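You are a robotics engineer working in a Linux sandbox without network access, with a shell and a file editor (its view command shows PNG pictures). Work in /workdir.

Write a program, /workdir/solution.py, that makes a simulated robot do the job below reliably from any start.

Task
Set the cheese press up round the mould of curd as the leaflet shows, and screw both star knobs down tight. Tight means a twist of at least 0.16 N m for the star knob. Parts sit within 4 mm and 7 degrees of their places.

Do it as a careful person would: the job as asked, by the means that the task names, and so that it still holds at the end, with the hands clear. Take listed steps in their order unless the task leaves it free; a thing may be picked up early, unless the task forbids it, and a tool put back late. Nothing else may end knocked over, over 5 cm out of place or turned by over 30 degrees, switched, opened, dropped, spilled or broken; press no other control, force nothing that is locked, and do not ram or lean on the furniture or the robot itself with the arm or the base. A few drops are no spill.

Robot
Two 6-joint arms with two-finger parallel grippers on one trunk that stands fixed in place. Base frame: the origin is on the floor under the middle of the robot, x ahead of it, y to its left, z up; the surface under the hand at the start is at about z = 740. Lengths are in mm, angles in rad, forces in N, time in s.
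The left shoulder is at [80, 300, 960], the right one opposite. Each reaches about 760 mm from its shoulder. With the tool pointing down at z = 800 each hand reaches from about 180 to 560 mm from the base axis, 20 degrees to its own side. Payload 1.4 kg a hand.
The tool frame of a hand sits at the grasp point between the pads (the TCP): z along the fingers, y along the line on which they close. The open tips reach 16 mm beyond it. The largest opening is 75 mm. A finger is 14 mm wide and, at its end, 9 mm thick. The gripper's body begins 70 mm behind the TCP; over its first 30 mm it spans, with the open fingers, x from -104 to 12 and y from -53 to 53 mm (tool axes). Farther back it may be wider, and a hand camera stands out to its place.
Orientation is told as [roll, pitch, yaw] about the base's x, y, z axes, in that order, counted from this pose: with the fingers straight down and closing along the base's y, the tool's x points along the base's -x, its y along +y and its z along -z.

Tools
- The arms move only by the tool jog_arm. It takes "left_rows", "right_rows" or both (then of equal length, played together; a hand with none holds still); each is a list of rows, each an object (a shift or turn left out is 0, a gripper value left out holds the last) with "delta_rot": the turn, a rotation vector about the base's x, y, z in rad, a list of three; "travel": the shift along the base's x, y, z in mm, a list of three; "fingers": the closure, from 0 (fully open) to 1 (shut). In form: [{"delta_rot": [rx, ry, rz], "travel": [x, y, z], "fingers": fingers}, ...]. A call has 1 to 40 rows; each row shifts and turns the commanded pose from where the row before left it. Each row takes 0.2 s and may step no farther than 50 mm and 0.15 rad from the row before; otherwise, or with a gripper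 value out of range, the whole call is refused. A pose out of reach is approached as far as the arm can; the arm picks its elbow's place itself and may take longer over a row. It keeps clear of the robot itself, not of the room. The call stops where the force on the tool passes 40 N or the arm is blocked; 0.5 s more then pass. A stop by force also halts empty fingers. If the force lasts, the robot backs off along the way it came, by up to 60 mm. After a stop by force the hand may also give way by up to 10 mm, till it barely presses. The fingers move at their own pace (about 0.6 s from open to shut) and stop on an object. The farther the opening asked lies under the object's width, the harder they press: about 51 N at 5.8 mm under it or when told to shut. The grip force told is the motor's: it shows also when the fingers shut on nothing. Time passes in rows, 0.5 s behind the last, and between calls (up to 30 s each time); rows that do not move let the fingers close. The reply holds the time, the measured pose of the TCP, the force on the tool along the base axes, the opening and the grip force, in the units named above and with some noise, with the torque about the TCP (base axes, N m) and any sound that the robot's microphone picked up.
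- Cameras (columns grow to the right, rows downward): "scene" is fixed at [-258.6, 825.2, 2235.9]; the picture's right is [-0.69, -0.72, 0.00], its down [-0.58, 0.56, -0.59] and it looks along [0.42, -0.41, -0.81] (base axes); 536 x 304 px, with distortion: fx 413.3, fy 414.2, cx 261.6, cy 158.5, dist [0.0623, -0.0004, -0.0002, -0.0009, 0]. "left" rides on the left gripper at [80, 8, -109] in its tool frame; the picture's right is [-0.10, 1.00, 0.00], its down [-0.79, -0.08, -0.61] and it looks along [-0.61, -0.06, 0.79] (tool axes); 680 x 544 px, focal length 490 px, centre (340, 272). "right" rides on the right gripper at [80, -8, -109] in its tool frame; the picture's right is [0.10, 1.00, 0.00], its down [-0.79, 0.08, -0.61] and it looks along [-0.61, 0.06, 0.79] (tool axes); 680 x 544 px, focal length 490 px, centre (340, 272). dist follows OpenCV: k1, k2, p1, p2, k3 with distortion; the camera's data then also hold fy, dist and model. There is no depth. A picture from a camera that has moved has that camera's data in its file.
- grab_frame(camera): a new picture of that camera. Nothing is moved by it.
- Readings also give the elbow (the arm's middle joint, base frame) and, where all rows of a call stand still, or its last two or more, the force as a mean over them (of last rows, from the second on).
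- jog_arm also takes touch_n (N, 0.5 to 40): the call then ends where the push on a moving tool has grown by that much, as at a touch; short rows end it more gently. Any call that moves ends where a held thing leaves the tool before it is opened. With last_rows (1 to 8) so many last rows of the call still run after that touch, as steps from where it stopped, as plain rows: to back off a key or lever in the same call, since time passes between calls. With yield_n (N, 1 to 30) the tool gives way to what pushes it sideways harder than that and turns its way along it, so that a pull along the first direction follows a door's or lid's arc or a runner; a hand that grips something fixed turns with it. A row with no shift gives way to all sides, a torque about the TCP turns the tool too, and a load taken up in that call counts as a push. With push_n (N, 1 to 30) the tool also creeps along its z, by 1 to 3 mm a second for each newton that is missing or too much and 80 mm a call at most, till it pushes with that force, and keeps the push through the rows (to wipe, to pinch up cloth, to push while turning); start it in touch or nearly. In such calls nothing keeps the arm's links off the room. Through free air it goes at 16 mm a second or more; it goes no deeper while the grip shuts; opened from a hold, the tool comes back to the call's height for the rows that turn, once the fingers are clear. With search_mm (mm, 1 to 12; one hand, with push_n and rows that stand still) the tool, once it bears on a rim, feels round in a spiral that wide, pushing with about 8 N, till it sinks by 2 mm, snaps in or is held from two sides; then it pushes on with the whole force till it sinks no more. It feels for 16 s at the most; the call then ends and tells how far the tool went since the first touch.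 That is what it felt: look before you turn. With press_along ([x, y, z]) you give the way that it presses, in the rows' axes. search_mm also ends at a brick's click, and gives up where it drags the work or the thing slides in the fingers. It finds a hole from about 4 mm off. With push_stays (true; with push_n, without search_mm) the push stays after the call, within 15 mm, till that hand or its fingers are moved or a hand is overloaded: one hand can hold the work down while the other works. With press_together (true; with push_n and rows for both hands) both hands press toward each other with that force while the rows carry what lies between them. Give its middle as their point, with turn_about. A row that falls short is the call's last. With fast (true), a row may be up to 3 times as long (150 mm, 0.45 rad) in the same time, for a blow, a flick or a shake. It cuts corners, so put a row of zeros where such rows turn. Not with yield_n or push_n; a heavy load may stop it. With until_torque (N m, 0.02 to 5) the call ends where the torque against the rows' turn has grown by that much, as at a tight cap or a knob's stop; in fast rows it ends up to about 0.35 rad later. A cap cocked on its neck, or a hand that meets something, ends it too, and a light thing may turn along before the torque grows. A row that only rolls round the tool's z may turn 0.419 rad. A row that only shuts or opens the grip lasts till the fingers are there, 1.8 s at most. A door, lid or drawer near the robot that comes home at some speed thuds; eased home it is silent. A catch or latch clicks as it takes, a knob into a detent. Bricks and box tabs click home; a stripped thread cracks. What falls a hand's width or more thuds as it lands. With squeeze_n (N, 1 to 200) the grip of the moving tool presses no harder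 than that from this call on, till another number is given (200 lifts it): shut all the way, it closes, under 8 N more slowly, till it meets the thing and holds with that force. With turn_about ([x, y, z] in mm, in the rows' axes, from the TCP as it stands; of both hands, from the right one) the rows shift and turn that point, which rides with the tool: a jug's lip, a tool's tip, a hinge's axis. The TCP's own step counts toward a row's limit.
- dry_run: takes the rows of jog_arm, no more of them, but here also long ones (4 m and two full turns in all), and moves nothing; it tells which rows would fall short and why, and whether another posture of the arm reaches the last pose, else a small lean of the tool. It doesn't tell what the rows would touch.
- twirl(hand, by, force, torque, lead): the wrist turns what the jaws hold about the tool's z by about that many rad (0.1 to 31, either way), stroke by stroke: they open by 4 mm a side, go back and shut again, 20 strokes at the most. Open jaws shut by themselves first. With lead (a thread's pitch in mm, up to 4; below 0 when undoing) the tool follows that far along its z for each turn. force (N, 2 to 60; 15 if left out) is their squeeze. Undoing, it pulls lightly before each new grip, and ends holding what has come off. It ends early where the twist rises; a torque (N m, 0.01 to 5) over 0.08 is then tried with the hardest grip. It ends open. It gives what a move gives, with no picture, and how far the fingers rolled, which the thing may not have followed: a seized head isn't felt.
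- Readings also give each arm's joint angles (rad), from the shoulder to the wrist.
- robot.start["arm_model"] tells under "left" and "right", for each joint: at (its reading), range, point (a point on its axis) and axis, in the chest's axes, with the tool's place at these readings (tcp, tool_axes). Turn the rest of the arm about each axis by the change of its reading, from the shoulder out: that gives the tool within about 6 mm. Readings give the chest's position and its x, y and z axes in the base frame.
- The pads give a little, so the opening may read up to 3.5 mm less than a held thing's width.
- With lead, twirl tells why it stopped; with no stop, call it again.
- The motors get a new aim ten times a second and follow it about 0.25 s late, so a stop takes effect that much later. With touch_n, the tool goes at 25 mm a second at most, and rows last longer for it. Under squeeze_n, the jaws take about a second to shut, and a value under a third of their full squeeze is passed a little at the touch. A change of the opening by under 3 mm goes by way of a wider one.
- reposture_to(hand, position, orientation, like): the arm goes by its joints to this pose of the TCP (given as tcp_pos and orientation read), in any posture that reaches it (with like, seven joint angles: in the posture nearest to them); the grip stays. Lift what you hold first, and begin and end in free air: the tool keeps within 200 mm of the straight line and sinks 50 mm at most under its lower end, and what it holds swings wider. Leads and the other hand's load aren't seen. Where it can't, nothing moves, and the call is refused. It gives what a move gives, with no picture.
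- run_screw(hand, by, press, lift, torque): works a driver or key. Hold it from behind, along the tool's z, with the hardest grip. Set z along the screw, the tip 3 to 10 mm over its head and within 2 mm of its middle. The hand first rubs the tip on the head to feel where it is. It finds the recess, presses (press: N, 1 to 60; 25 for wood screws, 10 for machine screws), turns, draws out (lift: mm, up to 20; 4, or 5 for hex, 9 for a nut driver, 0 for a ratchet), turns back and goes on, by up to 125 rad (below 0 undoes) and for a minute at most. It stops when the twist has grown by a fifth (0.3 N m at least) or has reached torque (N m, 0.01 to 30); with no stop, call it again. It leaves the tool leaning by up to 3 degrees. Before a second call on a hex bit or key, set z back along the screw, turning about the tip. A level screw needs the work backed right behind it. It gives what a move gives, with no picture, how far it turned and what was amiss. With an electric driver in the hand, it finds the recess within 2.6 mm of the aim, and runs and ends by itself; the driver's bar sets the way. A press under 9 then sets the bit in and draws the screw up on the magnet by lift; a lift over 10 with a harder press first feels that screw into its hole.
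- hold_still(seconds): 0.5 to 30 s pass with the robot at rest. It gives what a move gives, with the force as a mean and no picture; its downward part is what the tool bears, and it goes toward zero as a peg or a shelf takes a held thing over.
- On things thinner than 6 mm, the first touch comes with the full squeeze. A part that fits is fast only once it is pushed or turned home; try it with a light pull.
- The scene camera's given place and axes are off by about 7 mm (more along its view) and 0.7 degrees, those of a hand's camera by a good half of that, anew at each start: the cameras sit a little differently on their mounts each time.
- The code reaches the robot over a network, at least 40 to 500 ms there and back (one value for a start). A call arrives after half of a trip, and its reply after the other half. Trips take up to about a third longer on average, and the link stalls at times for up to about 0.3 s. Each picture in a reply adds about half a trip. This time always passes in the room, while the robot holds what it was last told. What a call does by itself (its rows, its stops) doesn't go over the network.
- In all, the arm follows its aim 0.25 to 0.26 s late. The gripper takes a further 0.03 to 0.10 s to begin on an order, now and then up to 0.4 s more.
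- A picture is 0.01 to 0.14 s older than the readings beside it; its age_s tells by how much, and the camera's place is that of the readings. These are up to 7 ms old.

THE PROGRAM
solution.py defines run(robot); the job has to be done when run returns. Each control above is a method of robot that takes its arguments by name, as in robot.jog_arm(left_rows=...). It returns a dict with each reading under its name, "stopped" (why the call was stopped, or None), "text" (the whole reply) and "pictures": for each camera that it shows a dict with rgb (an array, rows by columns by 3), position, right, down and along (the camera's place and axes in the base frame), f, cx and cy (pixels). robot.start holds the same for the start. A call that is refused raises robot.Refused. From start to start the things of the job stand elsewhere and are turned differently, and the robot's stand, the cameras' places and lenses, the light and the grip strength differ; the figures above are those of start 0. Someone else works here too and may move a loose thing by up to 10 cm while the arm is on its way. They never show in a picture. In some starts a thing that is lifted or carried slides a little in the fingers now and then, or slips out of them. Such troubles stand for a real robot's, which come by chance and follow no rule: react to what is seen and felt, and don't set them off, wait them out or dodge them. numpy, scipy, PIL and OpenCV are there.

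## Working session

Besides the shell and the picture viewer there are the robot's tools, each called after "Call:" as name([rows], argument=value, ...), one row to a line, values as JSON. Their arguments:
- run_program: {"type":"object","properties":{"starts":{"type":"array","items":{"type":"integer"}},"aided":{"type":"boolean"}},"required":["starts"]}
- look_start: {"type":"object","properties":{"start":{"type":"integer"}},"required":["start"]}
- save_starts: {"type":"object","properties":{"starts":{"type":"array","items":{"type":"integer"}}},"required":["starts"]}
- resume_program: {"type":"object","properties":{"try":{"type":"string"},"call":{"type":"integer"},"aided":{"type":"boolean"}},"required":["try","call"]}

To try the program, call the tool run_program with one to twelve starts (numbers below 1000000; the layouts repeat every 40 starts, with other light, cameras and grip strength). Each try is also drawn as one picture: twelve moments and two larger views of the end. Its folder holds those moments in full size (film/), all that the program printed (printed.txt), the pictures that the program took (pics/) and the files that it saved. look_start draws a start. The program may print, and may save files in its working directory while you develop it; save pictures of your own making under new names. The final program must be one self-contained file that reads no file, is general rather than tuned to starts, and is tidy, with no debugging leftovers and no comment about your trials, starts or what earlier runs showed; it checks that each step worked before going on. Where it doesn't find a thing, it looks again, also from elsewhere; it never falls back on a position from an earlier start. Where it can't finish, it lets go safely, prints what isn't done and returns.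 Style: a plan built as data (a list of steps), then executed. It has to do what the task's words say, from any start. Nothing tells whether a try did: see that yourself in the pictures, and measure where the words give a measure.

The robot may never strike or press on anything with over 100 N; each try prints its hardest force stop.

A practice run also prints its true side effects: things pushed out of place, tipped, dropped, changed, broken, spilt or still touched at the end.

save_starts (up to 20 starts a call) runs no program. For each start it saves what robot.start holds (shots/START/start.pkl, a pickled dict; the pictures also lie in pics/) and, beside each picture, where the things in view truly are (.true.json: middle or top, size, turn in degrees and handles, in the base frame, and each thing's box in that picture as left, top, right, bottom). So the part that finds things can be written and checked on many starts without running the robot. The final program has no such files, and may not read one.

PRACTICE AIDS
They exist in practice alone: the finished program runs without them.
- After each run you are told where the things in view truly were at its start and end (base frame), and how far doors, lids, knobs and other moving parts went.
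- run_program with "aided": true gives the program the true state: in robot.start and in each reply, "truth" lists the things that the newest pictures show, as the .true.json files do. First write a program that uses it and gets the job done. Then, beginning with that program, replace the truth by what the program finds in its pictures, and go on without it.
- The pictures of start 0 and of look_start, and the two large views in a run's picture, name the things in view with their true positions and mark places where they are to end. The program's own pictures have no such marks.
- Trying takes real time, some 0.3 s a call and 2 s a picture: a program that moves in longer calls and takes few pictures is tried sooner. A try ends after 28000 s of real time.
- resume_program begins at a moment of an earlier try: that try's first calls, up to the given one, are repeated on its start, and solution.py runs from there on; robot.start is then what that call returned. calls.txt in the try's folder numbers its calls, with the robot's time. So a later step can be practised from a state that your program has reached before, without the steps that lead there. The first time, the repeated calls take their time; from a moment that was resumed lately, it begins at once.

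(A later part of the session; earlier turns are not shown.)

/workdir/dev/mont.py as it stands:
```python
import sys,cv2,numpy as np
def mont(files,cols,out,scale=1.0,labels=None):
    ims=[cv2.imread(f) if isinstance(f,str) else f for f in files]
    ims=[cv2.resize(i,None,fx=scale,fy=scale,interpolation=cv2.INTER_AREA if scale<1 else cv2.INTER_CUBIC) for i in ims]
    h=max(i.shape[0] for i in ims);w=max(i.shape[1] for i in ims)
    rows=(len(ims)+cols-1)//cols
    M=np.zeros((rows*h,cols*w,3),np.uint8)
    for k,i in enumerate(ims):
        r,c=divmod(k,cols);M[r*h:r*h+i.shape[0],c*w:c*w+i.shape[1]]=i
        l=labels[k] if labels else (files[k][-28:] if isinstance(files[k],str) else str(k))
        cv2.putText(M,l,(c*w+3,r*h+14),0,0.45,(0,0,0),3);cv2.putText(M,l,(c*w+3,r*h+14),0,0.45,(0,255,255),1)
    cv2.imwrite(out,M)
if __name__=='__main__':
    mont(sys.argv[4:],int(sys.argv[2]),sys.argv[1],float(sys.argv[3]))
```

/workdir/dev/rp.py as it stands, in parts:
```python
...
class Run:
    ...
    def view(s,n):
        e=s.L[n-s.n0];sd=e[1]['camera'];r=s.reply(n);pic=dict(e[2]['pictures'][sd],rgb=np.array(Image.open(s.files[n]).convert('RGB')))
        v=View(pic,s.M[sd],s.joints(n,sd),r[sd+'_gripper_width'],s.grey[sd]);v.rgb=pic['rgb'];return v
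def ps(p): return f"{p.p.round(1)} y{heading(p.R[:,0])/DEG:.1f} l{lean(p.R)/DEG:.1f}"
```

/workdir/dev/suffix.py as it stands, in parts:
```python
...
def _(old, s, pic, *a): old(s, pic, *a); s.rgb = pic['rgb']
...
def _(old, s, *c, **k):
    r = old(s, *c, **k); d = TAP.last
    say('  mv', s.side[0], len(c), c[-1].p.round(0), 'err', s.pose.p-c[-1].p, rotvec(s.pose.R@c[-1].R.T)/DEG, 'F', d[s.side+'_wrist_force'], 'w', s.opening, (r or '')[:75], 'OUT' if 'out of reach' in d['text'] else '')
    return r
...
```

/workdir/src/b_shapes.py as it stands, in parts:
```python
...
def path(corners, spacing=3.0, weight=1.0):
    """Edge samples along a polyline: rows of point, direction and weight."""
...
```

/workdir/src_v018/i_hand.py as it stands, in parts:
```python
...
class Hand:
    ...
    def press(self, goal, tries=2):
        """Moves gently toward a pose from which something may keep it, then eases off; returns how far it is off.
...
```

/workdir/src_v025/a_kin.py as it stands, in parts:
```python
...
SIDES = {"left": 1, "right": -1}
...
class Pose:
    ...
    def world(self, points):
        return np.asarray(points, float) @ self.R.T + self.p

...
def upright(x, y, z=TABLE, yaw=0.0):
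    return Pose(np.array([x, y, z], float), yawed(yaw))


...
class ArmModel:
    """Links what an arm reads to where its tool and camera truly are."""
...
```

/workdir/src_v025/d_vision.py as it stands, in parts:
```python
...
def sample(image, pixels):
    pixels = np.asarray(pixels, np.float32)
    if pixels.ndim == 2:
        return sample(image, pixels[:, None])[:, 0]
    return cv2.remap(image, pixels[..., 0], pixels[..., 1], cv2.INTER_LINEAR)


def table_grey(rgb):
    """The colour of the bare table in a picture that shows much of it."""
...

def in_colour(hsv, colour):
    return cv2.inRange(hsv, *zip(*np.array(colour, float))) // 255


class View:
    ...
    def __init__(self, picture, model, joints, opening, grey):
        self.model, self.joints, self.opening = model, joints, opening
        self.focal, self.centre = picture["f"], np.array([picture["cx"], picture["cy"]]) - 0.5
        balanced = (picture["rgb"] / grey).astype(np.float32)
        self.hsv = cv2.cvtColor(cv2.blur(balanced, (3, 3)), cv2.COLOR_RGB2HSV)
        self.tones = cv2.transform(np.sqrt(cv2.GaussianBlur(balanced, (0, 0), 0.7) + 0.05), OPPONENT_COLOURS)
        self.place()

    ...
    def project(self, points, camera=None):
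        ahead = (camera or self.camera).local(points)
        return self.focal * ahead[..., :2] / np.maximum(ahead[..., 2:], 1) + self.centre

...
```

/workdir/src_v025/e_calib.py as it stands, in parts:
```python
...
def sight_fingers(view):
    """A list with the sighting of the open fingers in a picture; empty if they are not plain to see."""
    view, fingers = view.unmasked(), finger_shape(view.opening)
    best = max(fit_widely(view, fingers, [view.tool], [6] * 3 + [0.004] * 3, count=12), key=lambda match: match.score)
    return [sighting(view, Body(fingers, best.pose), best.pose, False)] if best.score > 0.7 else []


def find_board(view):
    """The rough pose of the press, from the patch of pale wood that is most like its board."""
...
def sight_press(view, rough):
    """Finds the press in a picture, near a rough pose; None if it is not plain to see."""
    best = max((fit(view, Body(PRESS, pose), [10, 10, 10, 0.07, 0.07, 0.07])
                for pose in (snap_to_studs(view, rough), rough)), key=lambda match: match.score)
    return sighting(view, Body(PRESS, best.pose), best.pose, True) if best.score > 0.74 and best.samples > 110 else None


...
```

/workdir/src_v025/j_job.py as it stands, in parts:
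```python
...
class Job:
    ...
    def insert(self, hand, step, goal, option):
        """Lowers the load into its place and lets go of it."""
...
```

```bash
cd /workdir; export OMP_NUM_THREADS=1; cat runs/026_start198/lines.txt | cut -c1-140; ls runs/026_start198/pics; cat src/e_calib.py; python - <<'E'
import sys,glob,cv2;sys.path.insert(0,'dev')
from mont import mont
F=sorted(glob.glob('runs/026_start198/pics/*left*.png'))[:12]
mont([cv2.resize(cv2.imread(f)[::-1,::-1],(390,312)) for f in F],4,'dev/m1.png',1,[f.split('/')[-1] for f in F])
E
```

```text
[1]   mv l 1 [397. 301. 999.] err [-0.1 -0.3 -2.6] [ 0.1  0.4 -0.1] F [-0.6, -1.0, -1.9] w 74.9  
[2]   mv r 1 [ 394. -301.  999.] err [ 1.  -0.2  0.7] [-0.2  0.1  0.2] F [-1.2, 0.0, -0.6] w 74.9  
[3]   mv r 1 [ 330. -390. 1010.] err [ 0.1 -0.9 -2.2] [-0.1  0.  -0.5] F [3.1, -0.5, 1.7] w 74.9  
[4]   mv l 1 [ 311.   88. 1003.] err [-3.1 -0.8  2.3] [-0.4 -0.2 -0.1] F [-2.2, 1.2, -1.2] w 74.9  
[6]   mv l 1 [ 292.  113. 1028.] err [0.8 0.3 0.9] [ 0.1 -0.2 -0. ] F [-1.9, 0.8, -1.7] w 74.9  
[8]   mv l 1 [ 396.   76. 1025.] err [-0.7  0.3  0.8] [ 0.3 -0.2  0.4] F [-6.7, 3.4, -4.9] w 74.9  
[10]   mv l 1 [ 288.   80. 1005.] err [ 2.7  1.1 -5.2] [ 0.   0.7 -0.4] F [1.8, -1.5, 1.0] w 74.9  
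[12]   mv l 1 [ 388.  156. 1033.] err [-2.4  0.3  3.2] [-0.5 -0.5 -0. ] F [-3.1, 0.3, -1.7] w 74.9  
[14]   mv l 1 [ 402.  170. 1018.] err [ 3.1 -1.6  1.2] [ 0.4 -0.3  0.1] F [-7.0, 0.7, -4.5] w 74.9  
[16]   mv l 1 [ 287.  248. 1023.] err [ 2.3 -0.6 -1.6] [ 0.1  0.1 -0.5] F [0.3, 0.5, -1.0] w 74.9  
[18]   mv l 1 [ 381.   28. 1003.] err [-2.9  1.4  1.6] [-0.7 -0.3  0.5] F [-0.6, 0.9, -1.1] w 74.9  
[20]   mv l 1 [ 278.   31. 1003.] err [ 3.7 -1.4 -3.7] [ 0.5  0.5 -0.1] F [2.1, -1.5, 1.1] w 74.9  
[22]   mv l 1 [ 396.  216. 1025.] err [-6.6  2.1  0.1] [ 0.  -0.7  0.1] F [-3.0, -0.4, -0.6] w 74.9  
[24]   mv l 1 [ 300.  125. 1005.] err [ 3.2 -0.1  3. ] [-0.3  0.7 -0.4] F [1.8, -0.7, 1.1] w 74.9  
[26]   mv l 1 [ 268.  136. 1033.] err [-0.7  0.3 -0.6] [-0.  -0.3  0.3] F [0.1, 1.2, 0.1] w 74.9  
[28]   mv l 1 [ 449.  187. 1015.] err [-1.4 -1.3  1.5] [ 0.1 -0.2  0.2] F [-1.9, 0.2, -1.8] w 74.9  
[30]   mv l 1 [ 287.  108. 1023.] err [ 0.5 -2.5 -2.8] [-0.2 -0.  -0.5] F [1.9, -0.7, 1.3] w 74.9  
[31] TROUBLE the left camera did not find the press and its own fingers
[32]   mv l 1 [ 330.  390. 1010.] err [-1.3  0.5  2.6] [-0.2 -0.2 -0.2] F [-0.7, -1.2, -1.0] w 74.9  
000_left.json
000_left.png
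000_right.json
000_right.png
000_scene.json
000_scene.png
006_left.json
006_left.png
008_left.json
008_left.png
011_left.json
011_left.png
013_left.json
013_left.png
015_left.json
015_left.png
018_left.json
018_left.png
020_left.json
020_left.png
023_left.json
023_left.png
025_left.json
025_left.png
027_left.json
027_left.png
030_left.json
030_left.png
032_left.json
032_left.png
035_left.json
035_left.png
037_left.json
037_left.png


# ---------------------------------------------------------------- calibration on the press

@dataclass(eq=False)
class Sighting:
    """Pixels at which a view shows known points of the press, or of the fingers."""
    view: View
    points: np.ndarray
    pixels: np.ndarray
    of_press: bool


def sighting(view, body, frame, of_press):
    points, pixels = view.outline(body)[:2]
    some = np.linspace(0, len(points) - 1, 24).astype(int)
    return Sighting(view, frame.local(points[some]), pixels[some], of_press)


def sight_fingers(view):
    """A list with the sighting of the open fingers in a picture; empty if they are not plain to see."""
    view, fingers = view.unmasked(), finger_shape(view.opening)
    best = max(fit_widely(view, fingers, [view.tool], [6] * 3 + [0.004] * 3, count=12), key=lambda match: match.score)
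    return [sighting(view, Body(fingers, best.pose), best.pose, False)] if best.score > 0.7 else []


def find_board(view):
    """The rough pose of the press, from the patch of pale wood that is most like its board."""
    wood = cv2.morphologyEx(in_colour(view.hsv, PALE_WOOD), cv2.MORPH_OPEN, np.ones((5, 5)))
    grid = np.stack(np.meshgrid(np.arange(150, 850, 4.0), np.arange(-500, 500, 4.0), TABLE + BOARD[2]), -1)[:, :, 0]
    votes = sample((2 * wood.astype(np.float32) - 1) * view.free, view.project(grid))
    around = np.stack(np.meshgrid(*[np.arange(-136, 137, 4.0)] * 2, 0.0), -1)[:, :, 0]
    best, pose = 700, None
    for yaw in np.arange(-30, 31, 2) * DEG:
        board = (np.abs(around @ yawed(yaw)) < BOARD + 2).all(-1).astype(np.float32)
        total = cv2.filter2D(votes, -1, board, borderType=cv2.BORDER_CONSTANT)
        if total.max() > best:
            best, pose = total.max(), upright(*grid.reshape(-1, 3)[total.argmax(), :2], yaw=yaw)
    return pose


def snap_to_studs(view, pose):
    """Corrects a rough pose of the press by the pegs and screws that dot its board."""
    wood = cv2.morphologyEx(in_colour(view.hsv, PALE_WOOD), cv2.MORPH_OPEN, np.ones((2, 2)))
    count, labels, stats, centres = cv2.connectedComponentsWithStats(1 - wood, connectivity=4)
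    dots = {True: [], False: []}
    for k in np.flatnonzero((stats[:, 4] > 15) & (stats[:, 4] < 900)):
        scale = view.focal / np.linalg.norm(view.on_level(centres[k], TABLE + BOARD[2]) - view.camera.p)
        if 12 < stats[k, 4] / scale ** 2 < 170 and stats[k, 2:4].max() < 20 * scale:
            saturation, value = np.median(view.hsv[labels == k], axis=0)[1:]
            dots[bool(value < 0.65 and saturation > 0.3)].append(centres[k])
    studs = [((*at, BOARD[2] + 5), True) for at in PEGS] + [((*at, BOARD[2]), False) for at in SCREWS]
    spread, x = np.array([15, 15, 12, 0.07, 0.07, 0.07]), np.zeros(6)

    def moved(x):
        return Pose(pose.p + x[:3], turn(x[3:]) @ pose.R)

    for gate in (24, 14, 6):
        pairs = []
        for stud, dark in studs:
            place = moved(x).world(stud)
            gaps = [np.linalg.norm(view.on_level(dot, place[2]) - place) for dot in dots[dark]]
            if min(gaps, default=gate) < gate:
                pairs.append((stud, dots[dark][np.argmin(gaps)]))
        if len(pairs) < 3:
            break
        points, pixels = map(np.array, zip(*pairs))
        x = least_squares(lambda x: np.r_[(view.project(moved(x).world(points)) - pixels).ravel(), x / spread],
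                          x, loss="soft_l1", x_scale=spread).x
    return moved(x)


def sight_press(view, rough):
    """Finds the press in a picture, near a rough pose; None if it is not plain to see."""
    best = max((fit(view, Body(PRESS, pose), [10, 10, 10, 0.07, 0.07, 0.07])
                for pose in (snap_to_studs(view, rough), rough)), key=lambda match: match.score)
    return sighting(view, Body(PRESS, best.pose), best.pose, True) if best.score > 0.74 and best.samples > 110 else None


def calibrate(models, sightings, press):
    """Sets the arms' errors so that all sightings agree; returns the press's pose and each sighting's miss."""
    size = len(ArmModel.SPREAD)

    def misses(x):
        for k, model in enumerate(models):
            model.set_errors(x[3 + k * size:3 + (k + 1) * size].copy())
        result = []
        for seen in sightings:
            tool = seen.view.model.true_tool(seen.view.joints)
            frame = upright(x[0], x[1], yaw=x[2]) if seen.of_press else tool
            result.append(seen.view.project(frame.world(seen.points), tool @ seen.view.model.mount) - seen.pixels)
        return np.array(result)

    spread = np.concatenate([[200, 200, 0.5]] + [ArmModel.SPREAD] * len(models))
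    start = np.concatenate([[*press.p[:2], heading(press.R[:, 0])]] + [model.errors for model in models])
    expected = np.concatenate([start[:3]] + [ArmModel.USUAL] * len(models))
    noise = np.array([4.0 if seen.of_press else 1.0 for seen in sightings])[:, None, None]
    x = least_squares(lambda x: np.r_[(misses(x) / noise).ravel(), (x - expected) / spread], start,
                      x_scale=spread, loss="soft_l1", f_scale=1.5, ftol=1e-4).x
    return upright(x[0], x[1], yaw=x[2]), np.sqrt((misses(x) ** 2).sum(2).mean(1))


def find_leaflet(views, press):
    """The pose of the leaflet that stands behind the press."""
    shifts = np.array(list(product(np.arange(60, 150, 2.5), np.arange(-280, 281, 2.5), [0]))) @ press.R.T
    tries = []
    for yaw in np.arange(-6, 7, 1.5) * DEG:
        sheet, total = press @ upright(0, 0, 0, yaw) @ LEAFLET_LEAN, 0
        points, along = sheet.world(LEAFLET.marks[::2, :3]), LEAFLET.marks[::2, 3:6] @ sheet.R.T
        for view in views:
            middle = points + shifts.mean(0)
            normals = unit((view.project(middle + along) - view.project(middle))[:, ::-1] * [-1, 1] + 1e-9)
            total = total + view.on_edges(view.project(points[:, None] + shifts), normals, np.ones(len(points)))
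        tries.append((total.max(), sheet.shifted(shifts[total.argmax()])))
    return max(tries, key=lambda entry: entry[0])[1]
```

View /workdir/dev/m1.png

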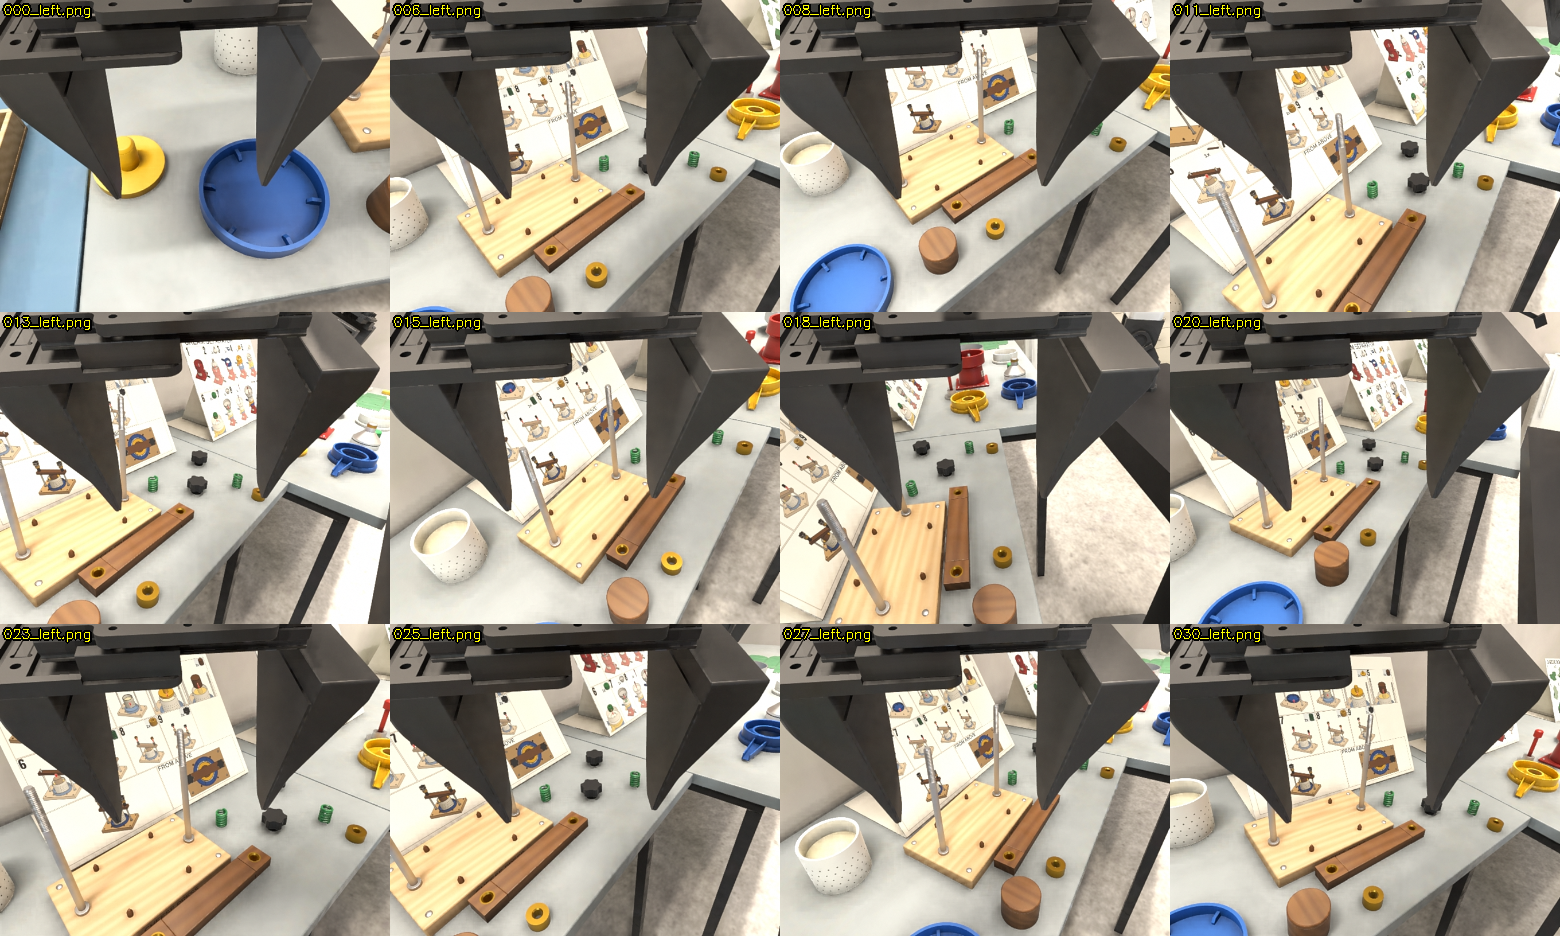

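```bash
cd /workdir/dev; export OMP_NUM_THREADS=1; cat > f4.py <<'E'
from rp import *
def load(d):
    R=Run(d)
    if not R.M:
        R.M={s:ArmModel(s) for s in SIDES};R.grey={s:table_grey(np.array(Image.open(d+f'/pics/000_{s}.png').convert('RGB'))) for s in SIDES}
    return R
if __name__=='__main__':
  R=load('/workdir/runs/026_start198');print(R.grey)
  for n in sorted(R.files):
    v=R.view(n);r=find_board(v);s=r and sight_press(v,r);r0=upright(553,-5);
    pts=r0.world(np.c_[np.random.uniform(-45,45,400),np.random.uniform(-80,80,400),np.full(400,22)]);px=v.project(pts);px=px[sample(v.free,px)>.99]
    h=sample(v.hsv,px);print(n,r and ps(r),bool(s),len(sight_fingers(v)),np.percentile(h,[25,50,75],axis=0).T.ravel(),np.median(sample(v.rgb,px),0))
  for d in sorted(glob.glob('/workdir/runs/02[2456]*')):
    R=Run(d)
    if not R.M: continue
    out=[]
    for sd in SIDES:
        H=[];C=[]
        for n in [n for n in sorted(R.files) if R.L[n][1]['camera']==sd][1:4]:
            v=R.view(n);pts=R.press.world(np.c_[np.random.uniform(-60,60,400),np.random.uniform(-100,100,400),np.full(400,22)]);px=v.project(pts);px=px[sample(v.free,px)>.99]
            H.append(sample(v.hsv,px));C.append(sample(v.rgb,px))
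        H=np.vstack(H);out.append(f"h{np.percentile(H[:,0],[20,50,80]).round(0)} s{np.percentile(H[:,1],[20,50,80])} v{np.median(H[:,2]):.2f} R{np.median(np.vstack(C)[:,0]):.0f}")
    print(d[-3:],*out)
E
python f4.py
```

```text
{'left': array([196.59, 194.  , 184.21]), 'right': array([187.08, 182.  , 169.73])}
5 None False 1 [44.87 50.35 54.83  0.25  0.27  0.3   1.29  1.29  1.3 ] [255. 240. 174.]
7 None False 1 [48.85 54.83 60.57  0.22  0.25  0.28  1.29  1.3   1.3 ] [255. 245. 179.]
9 None False 1 [47.26 54.43 62.23  0.22  0.25  0.29  1.29  1.3   1.31] [255. 245. 179.]
11 None False 1 [51.24 57.99 62.54  0.22  0.24  0.27  1.29  1.3   1.31] [255. 249. 180.]
13 None False 1 [45.85 52.03 59.17  0.23  0.26  0.29  1.29  1.3   1.3 ] [255. 242. 174.]
15 None False 1 [33.59 35.74 39.9   0.31  0.35  0.37  1.29  1.29  1.3 ] [255. 215. 154.]
17 None False 1 [43.14 46.74 51.24  0.26  0.29  0.31  1.29  1.29  1.3 ] [254. 234. 168.]
19 None False 1 [39.38 44.59 49.9   0.25  0.29  0.32  1.29  1.3   1.3 ] [255. 232. 169.]
21 None False 1 [39.85 44.55 49.37  0.26  0.29  0.32  1.29  1.29  1.3 ] [255. 232. 169.]
23 None False 1 [39.25 43.32 48.76  0.27  0.31  0.34  1.29  1.3   1.3 ] [255. 230. 165.]
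25 None False 1 [38.84 43.08 47.39  0.27  0.3   0.33  1.29  1.29  1.3 ] [255. 229. 166.]
27 None False 1 [51.71 58.1  62.75  0.21  0.24  0.27  1.29  1.3   1.31] [255. 249. 182.]
29 None False 1 [32.33 33.31 35.78  0.35  0.37  0.4   1.26  1.29  1.3 ] [254. 208. 147.]
31 None False 1 [39.9  44.81 49.21  0.26  0.3   0.33  1.29  1.29  1.3 ] [255. 232. 167.]
100 h[31. 32. 33.] s[0.36 0.38 0.4 ] v1.38 R233 h[31. 32. 33.] s[0.36 0.38 0.4 ] v1.34 R223
101 h[32. 33. 34.] s[0.32 0.35 0.37] v1.30 R238 h[32. 33. 34.] s[0.34 0.37 0.39] v1.17 R212
105 h[31. 32. 32.] s[0.35 0.37 0.39] v1.25 R196 h[31. 31. 32.] s[0.37 0.39 0.41] v1.25 R188
108 h[31. 32. 33.] s[0.36 0.38 0.41] v1.22 R208 h[31. 32. 33.] s[0.35 0.37 0.39] v1.41 R222
111 h[32. 32. 32.] s[0.37 0.39 0.41] v1.26 R235 h[32. 32. 33.] s[0.37 0.39 0.41] v1.31 R218
115 h[31. 32. 32.] s[0.38 0.4  0.42] v1.28 R194 h[31. 32. 32.] s[0.38 0.4  0.42] v1.30 R207
119 h[31. 31. 32.] s[0.38 0.4  0.42] v1.24 R204 h[31. 32. 33.] s[0.36 0.39 0.41] v1.37 R248
122 h[32. 32. 33.] s[0.36 0.38 0.4 ] v1.19 R191 h[32. 32. 32.] s[0.39 0.41 0.43] v1.36 R193
124 h[32. 33. 33.] s[0.36 0.38 0.4 ] v1.30 R170 h[32. 32. 32.] s[0.37 0.39 0.41] v1.31 R207
125 h[31. 32. 34.] s[0.33 0.36 0.38] v1.30 R217 h[32. 33. 34.] s[0.33 0.35 0.37] v1.44 R244
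127 h[31. 32. 34.] s[0.34 0.38 0.4 ] v1.28 R226 h[32. 34. 40.] s[0.3  0.35 0.38] v1.30 R230
128 h[31. 32. 34.] s[0.34 0.36 0.39] v1.20 R234 h[32. 33. 34.] s[0.34 0.36 0.39] v1.26 R226
130 h[32. 32. 33.] s[0.36 0.39 0.41] v1.10 R194 h[31. 32. 32.] s[0.37 0.39 0.41] v1.34 R204
131 h[33. 34. 38.] s[0.29 0.34 0.38] v1.31 R246 h[33. 36. 39.] s[0.28 0.32 0.35] v1.32 R248
133 h[32. 33. 36.] s[0.32 0.35 0.38] v1.21 R243 h[32. 32. 33.] s[0.33 0.36 0.38] v1.26 R206
134 h[32. 32. 33.] s[0.37 0.39 0.42] v1.34 R233 h[32. 32. 33.] s[0.36 0.38 0.4 ] v1.40 R233
136 h[32. 32. 32.] s[0.38 0.4  0.42] v1.25 R177 h[32. 32. 33.] s[0.36 0.39 0.41] v1.33 R230
143 h[32. 32. 33.] s[0.34 0.37 0.39] v1.08 R205 h[32. 32. 33.] s[0.36 0.38 0.41] v1.20 R207
153 h[32. 33. 33.] s[0.38 0.41 0.43] v1.08 R195 h[32. 33. 33.] s[0.37 0.39 0.41] v1.34 R217
137 h[32. 32. 33.] s[0.36 0.39 0.41] v1.32 R226 h[32. 32. 33.] s[0.35 0.38 0.4 ] v1.37 R218
138 h[31. 32. 32.] s[0.37 0.39 0.41] v1.16 R193 h[31. 32. 32.] s[0.36 0.38 0.4 ] v1.35 R210
139 h[32. 33. 33.] s[0.36 0.38 0.4 ] v1.14 R201 h[32. 32. 33.] s[0.37 0.4  0.42] v1.27 R192
142 h[31. 32. 32.] s[0.36 0.39 0.41] v1.19 R212 h[31. 32. 32.] s[0.36 0.38 0.4 ] v1.39 R208
144 h[32. 32. 34.] s[0.35 0.38 0.4 ] v1.25 R219 h[32. 33. 34.] s[0.34 0.37 0.4 ] v1.30 R222
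146 h[31. 32. 32.] s[0.38 0.39 0.41] v1.30 R202 h[31. 32. 32.] s[0.37 0.39 0.41] v1.56 R222
149 h[32. 32. 33.] s[0.36 0.38 0.4 ] v1.30 R224 h[32. 32. 33.] s[0.35 0.38 0.4 ] v1.39 R205
150 h[31. 32. 32.] s[0.36 0.38 0.4 ] v1.35 R205 h[31. 31. 32.] s[0.36 0.38 0.4 ] v1.30 R212
152 h[31. 32. 34.] s[0.35 0.38 0.4 ] v1.29 R231 h[32. 35. 40.] s[0.31 0.35 0.38] v1.43 R254
154 h[32. 33. 34.] s[0.33 0.36 0.38] v1.43 R234 h[32. 32. 33.] s[0.35 0.37 0.39] v1.36 R232
156 h[31. 32. 33.] s[0.34 0.36 0.39] v1.24 R226 h[31. 32. 33.] s[0.35 0.37 0.4 ] v1.41 R207
158 h[31. 32. 32.] s[0.38 0.4  0.42] v1.18 R196 h[32. 32. 32.] s[0.37 0.39 0.41] v1.32 R192
160 h[32. 32. 32.] s[0.38 0.4  0.41] v1.06 R192 h[32. 32. 33.] s[0.37 0.39 0.41] v1.29 R208
161 h[31. 32. 33.] s[0.35 0.38 0.4 ] v1.18 R225 h[32. 33. 34.] s[0.33 0.36 0.38] v1.49 R247
163 h[31. 32. 32.] s[0.35 0.37 0.39] v1.17 R187 h[32. 32. 32.] s[0.36 0.38 0.4 ] v1.29 R234
166 h[31. 32. 33.] s[0.35 0.38 0.41] v1.35 R239 h[32. 33. 33.] s[0.34 0.37 0.4 ] v1.40 R225
170 h[32. 32. 33.] s[0.38 0.4  0.42] v1.20 R214 h[32. 32. 32.] s[0.38 0.4  0.42] v1.26 R185
171 h[32. 32. 33.] s[0.38 0.4  0.43] v1.19 R228 h[32. 32. 33.] s[0.36 0.38 0.4 ] v1.38 R198
178 h[31. 32. 32.] s[0.38 0.4  0.42] v1.28 R201 h[31. 32. 32.] s[0.37 0.39 0.41] v1.29 R194
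181 h[32. 34. 39.] s[0.31 0.35 0.38] v1.30 R254 h[33. 34. 36.] s[0.31 0.34 0.37] v1.26 R245
186 h[31. 31. 32.] s[0.36 0.38 0.4 ] v1.30 R235 h[31. 32. 33.] s[0.35 0.37 0.39] v1.29 R231
189 h[32. 32. 33.] s[0.34 0.37 0.39] v1.24 R233 h[32. 32. 33.] s[0.35 0.37 0.4 ] v1.35 R233
192 h[31. 32. 33.] s[0.35 0.38 0.4 ] v1.20 R230 h[43. 54. 65.] s[0.23 0.25 0.3 ] v1.19 R255
```

```bash
cd /workdir; export OMP_NUM_THREADS=1; python - <<'E'
from dev.ed import sub
sub('src/d_vision.py',('''def in_colour(hsv, colour):''','''def with_red_restored(balanced, rgb):
    """Where the red is burnt out, warm colours look too yellow; gives them back their share of it."""
    red, green, blue = balanced.transpose(2, 0, 1)
    return np.dstack([np.where(rgb[..., 0] > 249, np.maximum(red, blue + 1.7 * (green - blue)), red), green, blue])


def in_colour(hsv, colour):'''),
('cv2.blur(balanced, (3, 3)), cv2.COLOR_RGB2HSV)','cv2.blur(with_red_restored(balanced, picture["rgb"]), (3, 3)), cv2.COLOR_RGB2HSV)'))
E
cd dev; python f4.py | grep -E "^([0-9]{1,2}|192|131|181|152|127) "; ls ../shots | wc -l; python - <<'E'
from rp import *
G=[]
for f in glob.glob('/workdir/runs/*/pics/000_[lr]*.png')+glob.glob('/workdir/shots/*/pics/*_[lr]*.png'):
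    G.append((f.split('start')[-1].split('/')[0] if 'runs' in f else f.split('/')[3],f[-8:-4],*table_grey(np.array(Image.open(f).convert('RGB')))))
G=sorted({g[:2]:g for g in G}.values(),key=lambda g:g[3]);print(len(G))
for g in G[:5]+G[-8:]: print(g[:2],np.array(g[2:]))
E
```

```text
5 [554.  -8. 740.] y4.0 l0.0 True 1 [35.29 35.29 35.29  0.33  0.34  0.35  1.4   1.45  1.48] [255. 240. 174.]
7 [558.   0. 740.] y4.0 l0.0 True 1 [35.29 35.29 35.29  0.32  0.34  0.35  1.42  1.47  1.49] [255. 244. 178.]
9 [554.  -8. 740.] y4.0 l0.0 True 1 [35.29 35.29 35.29  0.32  0.34  0.35  1.42  1.47  1.5 ] [255. 246. 179.]
11 [546.  -4. 740.] y4.0 l0.0 True 1 [35.29 35.29 35.29  0.31  0.34  0.36  1.45  1.48  1.5 ] [255. 250. 181.]
13 [562.  -4. 740.] y4.0 l0.0 True 1 [35.29 35.29 35.29  0.33  0.34  0.36  1.4   1.45  1.49] [255. 241. 175.]
15 [558.  -8. 740.] y4.0 l0.0 True 1 [33.55 35.17 35.29  0.34  0.35  0.37  1.29  1.31  1.35] [255.  216.5 156. ]
17 [562.   4. 740.] y4.0 l0.0 True 1 [35.29 35.29 35.29  0.33  0.35  0.36  1.37  1.42  1.45] [255. 235. 169.]
19 [550.  -8. 740.] y4.0 l0.0 True 1 [35.29 35.29 35.29  0.32  0.34  0.35  1.36  1.39  1.43] [255. 232. 169.]
21 [542.  -4. 740.] y6.0 l0.0 False 1 [35.29 35.29 35.29  0.33  0.34  0.35  1.35  1.39  1.42] [255. 232. 169.]
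23 [566.  -8. 740.] y4.0 l0.0 True 1 [35.29 35.29 35.29  0.34  0.36  0.37  1.34  1.39  1.43] [255. 229. 164.]
25 [554.  -8. 740.] y4.0 l0.0 True 1 [35.29 35.29 35.29  0.33  0.34  0.36  1.32  1.38  1.41] [255. 229. 165.]
27 [558.  -4. 740.] y4.0 l0.0 True 1 [35.29 35.29 35.29  0.32  0.34  0.35  1.45  1.49  1.5 ] [255. 249. 181.]
29 [558. -12. 740.] y4.0 l0.0 True 1 [32.32 33.76 35.19  0.35  0.37  0.4   1.27  1.29  1.31] [254. 209. 148.]
31 [550.  -4. 740.] y2.0 l0.0 True 1 [35.29 35.29 35.29  0.33  0.35  0.36  1.34  1.39  1.42] [255. 231. 167.]
127 h[31. 32. 34.] s[0.35 0.37 0.4 ] v1.28 R228 h[32. 34. 35.] s[0.33 0.35 0.38] v1.30 R230
131 h[33. 34. 35.] s[0.31 0.35 0.38] v1.30 R246 h[33. 35. 35.] s[0.3  0.32 0.35] v1.32 R248
152 h[31. 32. 34.] s[0.35 0.38 0.4 ] v1.29 R231 h[32. 34. 35.] s[0.34 0.36 0.39] v1.43 R254
181 h[32. 34. 35.] s[0.33 0.36 0.38] v1.30 R254 h[32. 34. 35.] s[0.32 0.35 0.37] v1.26 R245
192 h[31. 32. 33.] s[0.36 0.38 0.4 ] v1.20 R230 h[35. 35. 35.] s[0.33 0.34 0.36] v1.35 R255
40
176
('124', 'left') [130.54 122.   108.84]
('5', 'left') [139.09 133.   129.16]
('171', 'ight') [142.83 135.   129.42]
('146', 'ight') [141.89 137.   128.5 ]
('39', 'left') [145.56 137.   122.05]
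('128', 'left') [194.19 190.   181.91]
('181', 'ight') [194.92 190.   184.67]
('41', 'left') [194.78 191.   179.27]
('133', 'left') [199.95 193.   183.35]
('198', 'left') [196.59 194.   184.21]
('0', 'left') [192.05 194.   194.  ]
('103', 'left') [203.9  195.   179.61]
('52', 'left') [198.9 197.  187.7]
```

```bash
cd /workdir/dev; export OMP_NUM_THREADS=1; cat ../src/a_kin.py | sed -n 1,200p; grep -E "plan|TROUBLE|scan|match" ../runs/026_start160/lines.txt | tail -22 | cut -c1-150
```

```text
"""Sets up the cheese press as its leaflet shows and screws both star knobs tight.

The hand cameras do all the finding. Each arm is first calibrated on the press itself; every part is then
measured on the table, again in the fingers, and against its place before it is lowered.
Lengths are in mm, angles in rad. A body's origin is the middle of its underside.
"""
from contextlib import suppress
from copy import copy
from dataclasses import dataclass
from functools import lru_cache
from itertools import compress, cycle, islice, product

import cv2
import numpy as np
from scipy.optimize import least_squares
from scipy.sparse.csgraph import dijkstra
from scipy.spatial import ConvexHull
from scipy.spatial.transform import Rotation

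TABLE = 740.0
AHEAD, LEFT, UP = np.eye(3)
LEVEL = AHEAD + LEFT  # as a factor, it keeps the level part of a vector
DEG = np.pi / 180
SIDES = {"left": 1, "right": -1}


class Trouble(Exception):
    """A step did not work out."""


# ---------------------------------------------------------------- geometry and kinematics

def unit(v):
    return v / np.linalg.norm(v, axis=-1, keepdims=True)


def dot(a, b):
    return (a * b).sum(-1, keepdims=True)


def turn(rotvec):
    return cv2.Rodrigues(np.asarray(rotvec, float))[0]


def rotvec(R):
    return Rotation.from_matrix(R).as_rotvec()


def yawed(angle):
    return turn(UP * angle)


def heading(v):
    return np.arctan2(v[1], v[0])


def wrap(angle, period=2 * np.pi):
    return (angle + period / 2) % period - period / 2


def lean(R):
    """The angle between a body's axis and the vertical."""
    return np.arccos(np.clip(R[2, 2], -1, 1))


FINGERS_DOWN = np.diag([-1.0, 1.0, -1.0])


def tool_axes(yaw, tilt, roll=0.0):
    """The tool leaning by tilt from straight down toward the heading yaw, closing level unless rolled."""
    return yawed(yaw) @ turn([0, -tilt, 0]) @ yawed(roll) @ FINGERS_DOWN


@dataclass
class Pose:
    p: np.ndarray
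    R: np.ndarray

    def __matmul__(self, other):
        return Pose(self.p + (self.R @ other.p[..., None])[..., 0], self.R @ other.R)

    def inverse(self):
        return Pose(-self.R.T @ self.p, self.R.T)

    def world(self, points):
        return np.asarray(points, float) @ self.R.T + self.p

    def local(self, points):
        return (points - self.p) @ self.R

    def shifted(self, by):
        return Pose(self.p + by, self.R)

    def swung(self, angle, centre):
        """Turned about the vertical through centre."""
        return Pose(centre + yawed(angle) @ (self.p - centre), yawed(angle) @ self.R)

    def way_to(self, other, step, angle_step):
        """Evenly spaced poses up to the other one."""
        shift, spin = other.p - self.p, rotvec(other.R @ self.R.T)
        n = int(np.ceil(max(np.linalg.norm(shift) / step, np.linalg.norm(spin) / angle_step, 1)))
        return [Pose(self.p + shift * k / n, turn(spin * k / n) @ self.R) for k in range(1, n + 1)]


def upright(x, y, z=TABLE, yaw=0.0):
    return Pose(np.array([x, y, z], float), yawed(yaw))


def spun(pose, angle):
    """Turned about its own axis."""
    return Pose(pose.p, pose.R @ yawed(angle))


def stacked(poses):
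    """Many poses as one, for working on all of them at once."""
    return Pose(np.array([pose.p for pose in poses]), np.array([pose.R for pose in poses]))


ORIGIN = upright(0, 0, 0)

UPPER_ARM, FOREARM, ELBOW_ZERO, WRIST = 264.0, 252.24, 0.2401, 74.0
TOOL_SIDE, TOOL_LENGTH = 44.0, 166.3
JOINT_LOW = np.array([-2.4, -1.3, 0.68, -1.45, 0.25, -1.95])
JOINT_HIGH = np.array([2.4, 1.9, 2.85, 1.45, 2.89, 1.95])
HOME_JOINTS = np.array([0, 0.473, 1.623, 1.049, np.pi / 2, 0])
SAG = np.array([0, 1.0e-3, 1.2e-3, 5e-3, 15e-3, 0])  # rad per N m of gravity torque


def arm_base(side):
    return np.array([60.0, 300.0 * SIDES[side], 960.0])


def forward(side, q):
    """The tool's pose, and the places of the elbow and both wrist joints."""
    s, q = SIDES[side], q.T[..., None]
    out, across = np.cos(q[0]) * AHEAD - s * np.sin(q[0]) * LEFT, s * np.sin(q[0]) * AHEAD + np.cos(q[0]) * LEFT
    fore, tilt = q[1] + q[2] - ELBOW_ZERO, np.pi - q[1] - q[2] - q[3]
    swing, roll = s * (q[4] - np.pi / 2), -s * q[5]
    down, back = np.sin(tilt) * out - np.cos(tilt) * UP, -np.cos(tilt) * out - np.sin(tilt) * UP
    elbow = arm_base(side) + 20 * out + UPPER_ARM * (np.sin(q[1]) * out + np.cos(q[1]) * UP)
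    wrist = elbow + FOREARM * (np.sin(fore) * out + np.cos(fore) * UP)
    knuckle = wrist + WRIST * down
    z, sideways = np.cos(swing) * down + np.sin(swing) * across, np.cos(swing) * across - np.sin(swing) * down
    x, y = np.cos(roll) * back + np.sin(roll) * sideways, np.cos(roll) * sideways - np.sin(roll) * back
    return Pose(knuckle + TOOL_LENGTH * z + TOOL_SIDE * x, np.stack([x, y, z], -1)), np.array([elbow, wrist, knuckle])


def joints_for(side, tool):
    """The joint angles for a tool pose; beyond the arm's length, those of the stretched arm."""
    s, (x, y, z) = SIDES[side], (tool.R[..., k] for k in range(3))
    knuckle = tool.p - TOOL_LENGTH * z - TOOL_SIDE * x - arm_base(side)
    azimuth = np.arctan2(dot(knuckle, LEFT), dot(knuckle, AHEAD))
    out, across = np.cos(azimuth) * AHEAD + np.sin(azimuth) * LEFT, np.cos(azimuth) * LEFT - np.sin(azimuth) * AHEAD
    tilt, swing = np.arctan2(dot(z, out), -dot(z, UP)), np.arcsin(dot(z, across).clip(-1, 1))
    a, b = dot(knuckle, out) - 20 - WRIST * np.sin(tilt), dot(knuckle, UP) + WRIST * np.cos(tilt)
    bend = np.arccos(((a * a + b * b - UPPER_ARM ** 2 - FOREARM ** 2) / (2 * UPPER_ARM * FOREARM)).clip(-1, 1))
    shoulder = np.arctan2(a, b) - np.arctan2(FOREARM * np.sin(bend), UPPER_ARM + FOREARM * np.cos(bend))
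    elbow, back = bend + ELBOW_ZERO, -np.cos(tilt) * out - np.sin(tilt) * UP
    return np.concatenate([-s * azimuth, shoulder, elbow, np.pi - tilt - shoulder - elbow, np.pi / 2 + s * swing,
                           -s * np.arctan2(-dot(back, y), dot(back, x))], -1)


def gravity_torques(q):
    q = q.T
    tilt, swing = np.pi - q[1] - q[2] - q[3], q[4] - np.pi / 2
    wrist = np.sin(tilt) * (0.94 + 0.52 * np.cos(swing))
    elbow, none = wrist + 4.8 * np.sin(q[1] + q[2] - ELBOW_ZERO), 0 * wrist
    return np.array([none, elbow + 7.8 * np.sin(q[1]), elbow, wrist, -0.52 * np.sin(swing) * np.cos(tilt), none]).T


class ArmModel:
    """Links what an arm reads to where its tool and camera truly are."""

    # The usual size and the spread of: the joints' offsets, the camera's shift and turn, the tool's error in the
    # home posture, the base's lean, and the tool's shift on the wrist
    USUAL = np.r_[np.zeros(12), -1.1, 0, 0.6, 0, -0.0175, 0.5, 0, -1.3]
    SPREAD = np.r_[0.007, 0.006, 0.007, 0.04, 0.03, 0.045, [3.5] * 3, [0.004] * 3, 1, 1, 1.3, 0.0045, 0.0065, [1.1] * 3]

    def __init__(self, side):
        k = -SIDES[side]
        axes = np.array([[0.0976 * k, 0.9952, 0], [-0.7869, 0.0772 * k, -0.6122], [-0.6093, 0.0597 * k, 0.7907]])
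        self.side = side
        self.given_mount = Pose(np.array([80, -7.8 * k, -109.2]), Rotation.from_matrix(axes.T).as_matrix())
        self.set_errors(self.USUAL)

    def set_errors(self, errors):
        self.errors, self.base, self.tip = errors, Pose(np.zeros(3), turn([*errors[15:17], 0])), upright(*errors[17:])
        self.base.p = errors[12:15] + forward(self.side, HOME_JOINTS)[0].p - self.true_tool(HOME_JOINTS).p
        self.mount = Pose(self.given_mount.p + errors[6:9], turn(errors[9:12]) @ self.given_mount.R)

    def true_tool(self, q):
        return self.base @ forward(self.side, q + self.errors[:6] + SAG * gravity_torques(q))[0] @ self.tip

    def true_joints(self, true_tool):
        return joints_for(self.side, self.base.inverse() @ true_tool @ self.tip.inverse())

    def joints(self, true_tool):
        """The joint readings at which the tool truly has this pose."""
        q = self.true_joints(true_tool) - self.errors[:6]
        return q - SAG * gravity_torques(q - SAG * gravity_torques(q))
[90]  scan 1s moul(789,261)~3
[90] plan mould [788.5 261.2 742.4] y-0.0 l0.1 None None 5s
[90] TROUBLE no hand can bring the mould to its place
[92]  scan 0s moul(788,261)~3
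[92] plan mould [788.1 260.9 742.9] y-0.0 l0.1 None None 5s
[92] TROUBLE no hand can bring the mould to its place
[94]  scan 1s moul(788,260)~3
[94] plan mould [787.9 259.8 741.4] y-0.0 l0.1 None None 7s
[94] TROUBLE no hand can bring the mould to its place
[96]  scan 0s moul(789,261)~3
[96] plan mould [788.6 260.8 742.6] y-0.0 l0.1 None None 5s
[96] TROUBLE no hand can bring the mould to its place
[98]  scan 1s moul(789,258)~3
[98] plan mould [788.8 257.6 744.2] y-0.0 l0.2 None None 6s
[98] TROUBLE no hand can bring the mould to its place
[100]  scan 0s moul(788,259)~3
[100] plan mould [788.2 259.  742.7] y-0.0 l0.2 None None 6s
[100] TROUBLE no hand can bring the mould to its place
[102]  scan 0s moul(788,259)~3
[102] plan mould [788.4 258.9 742.8] y-0.0 l0.2 None None 6s
[102] TROUBLE no hand can bring the mould to its place
[102] TROUBLE it was not possible to fit the mould
```

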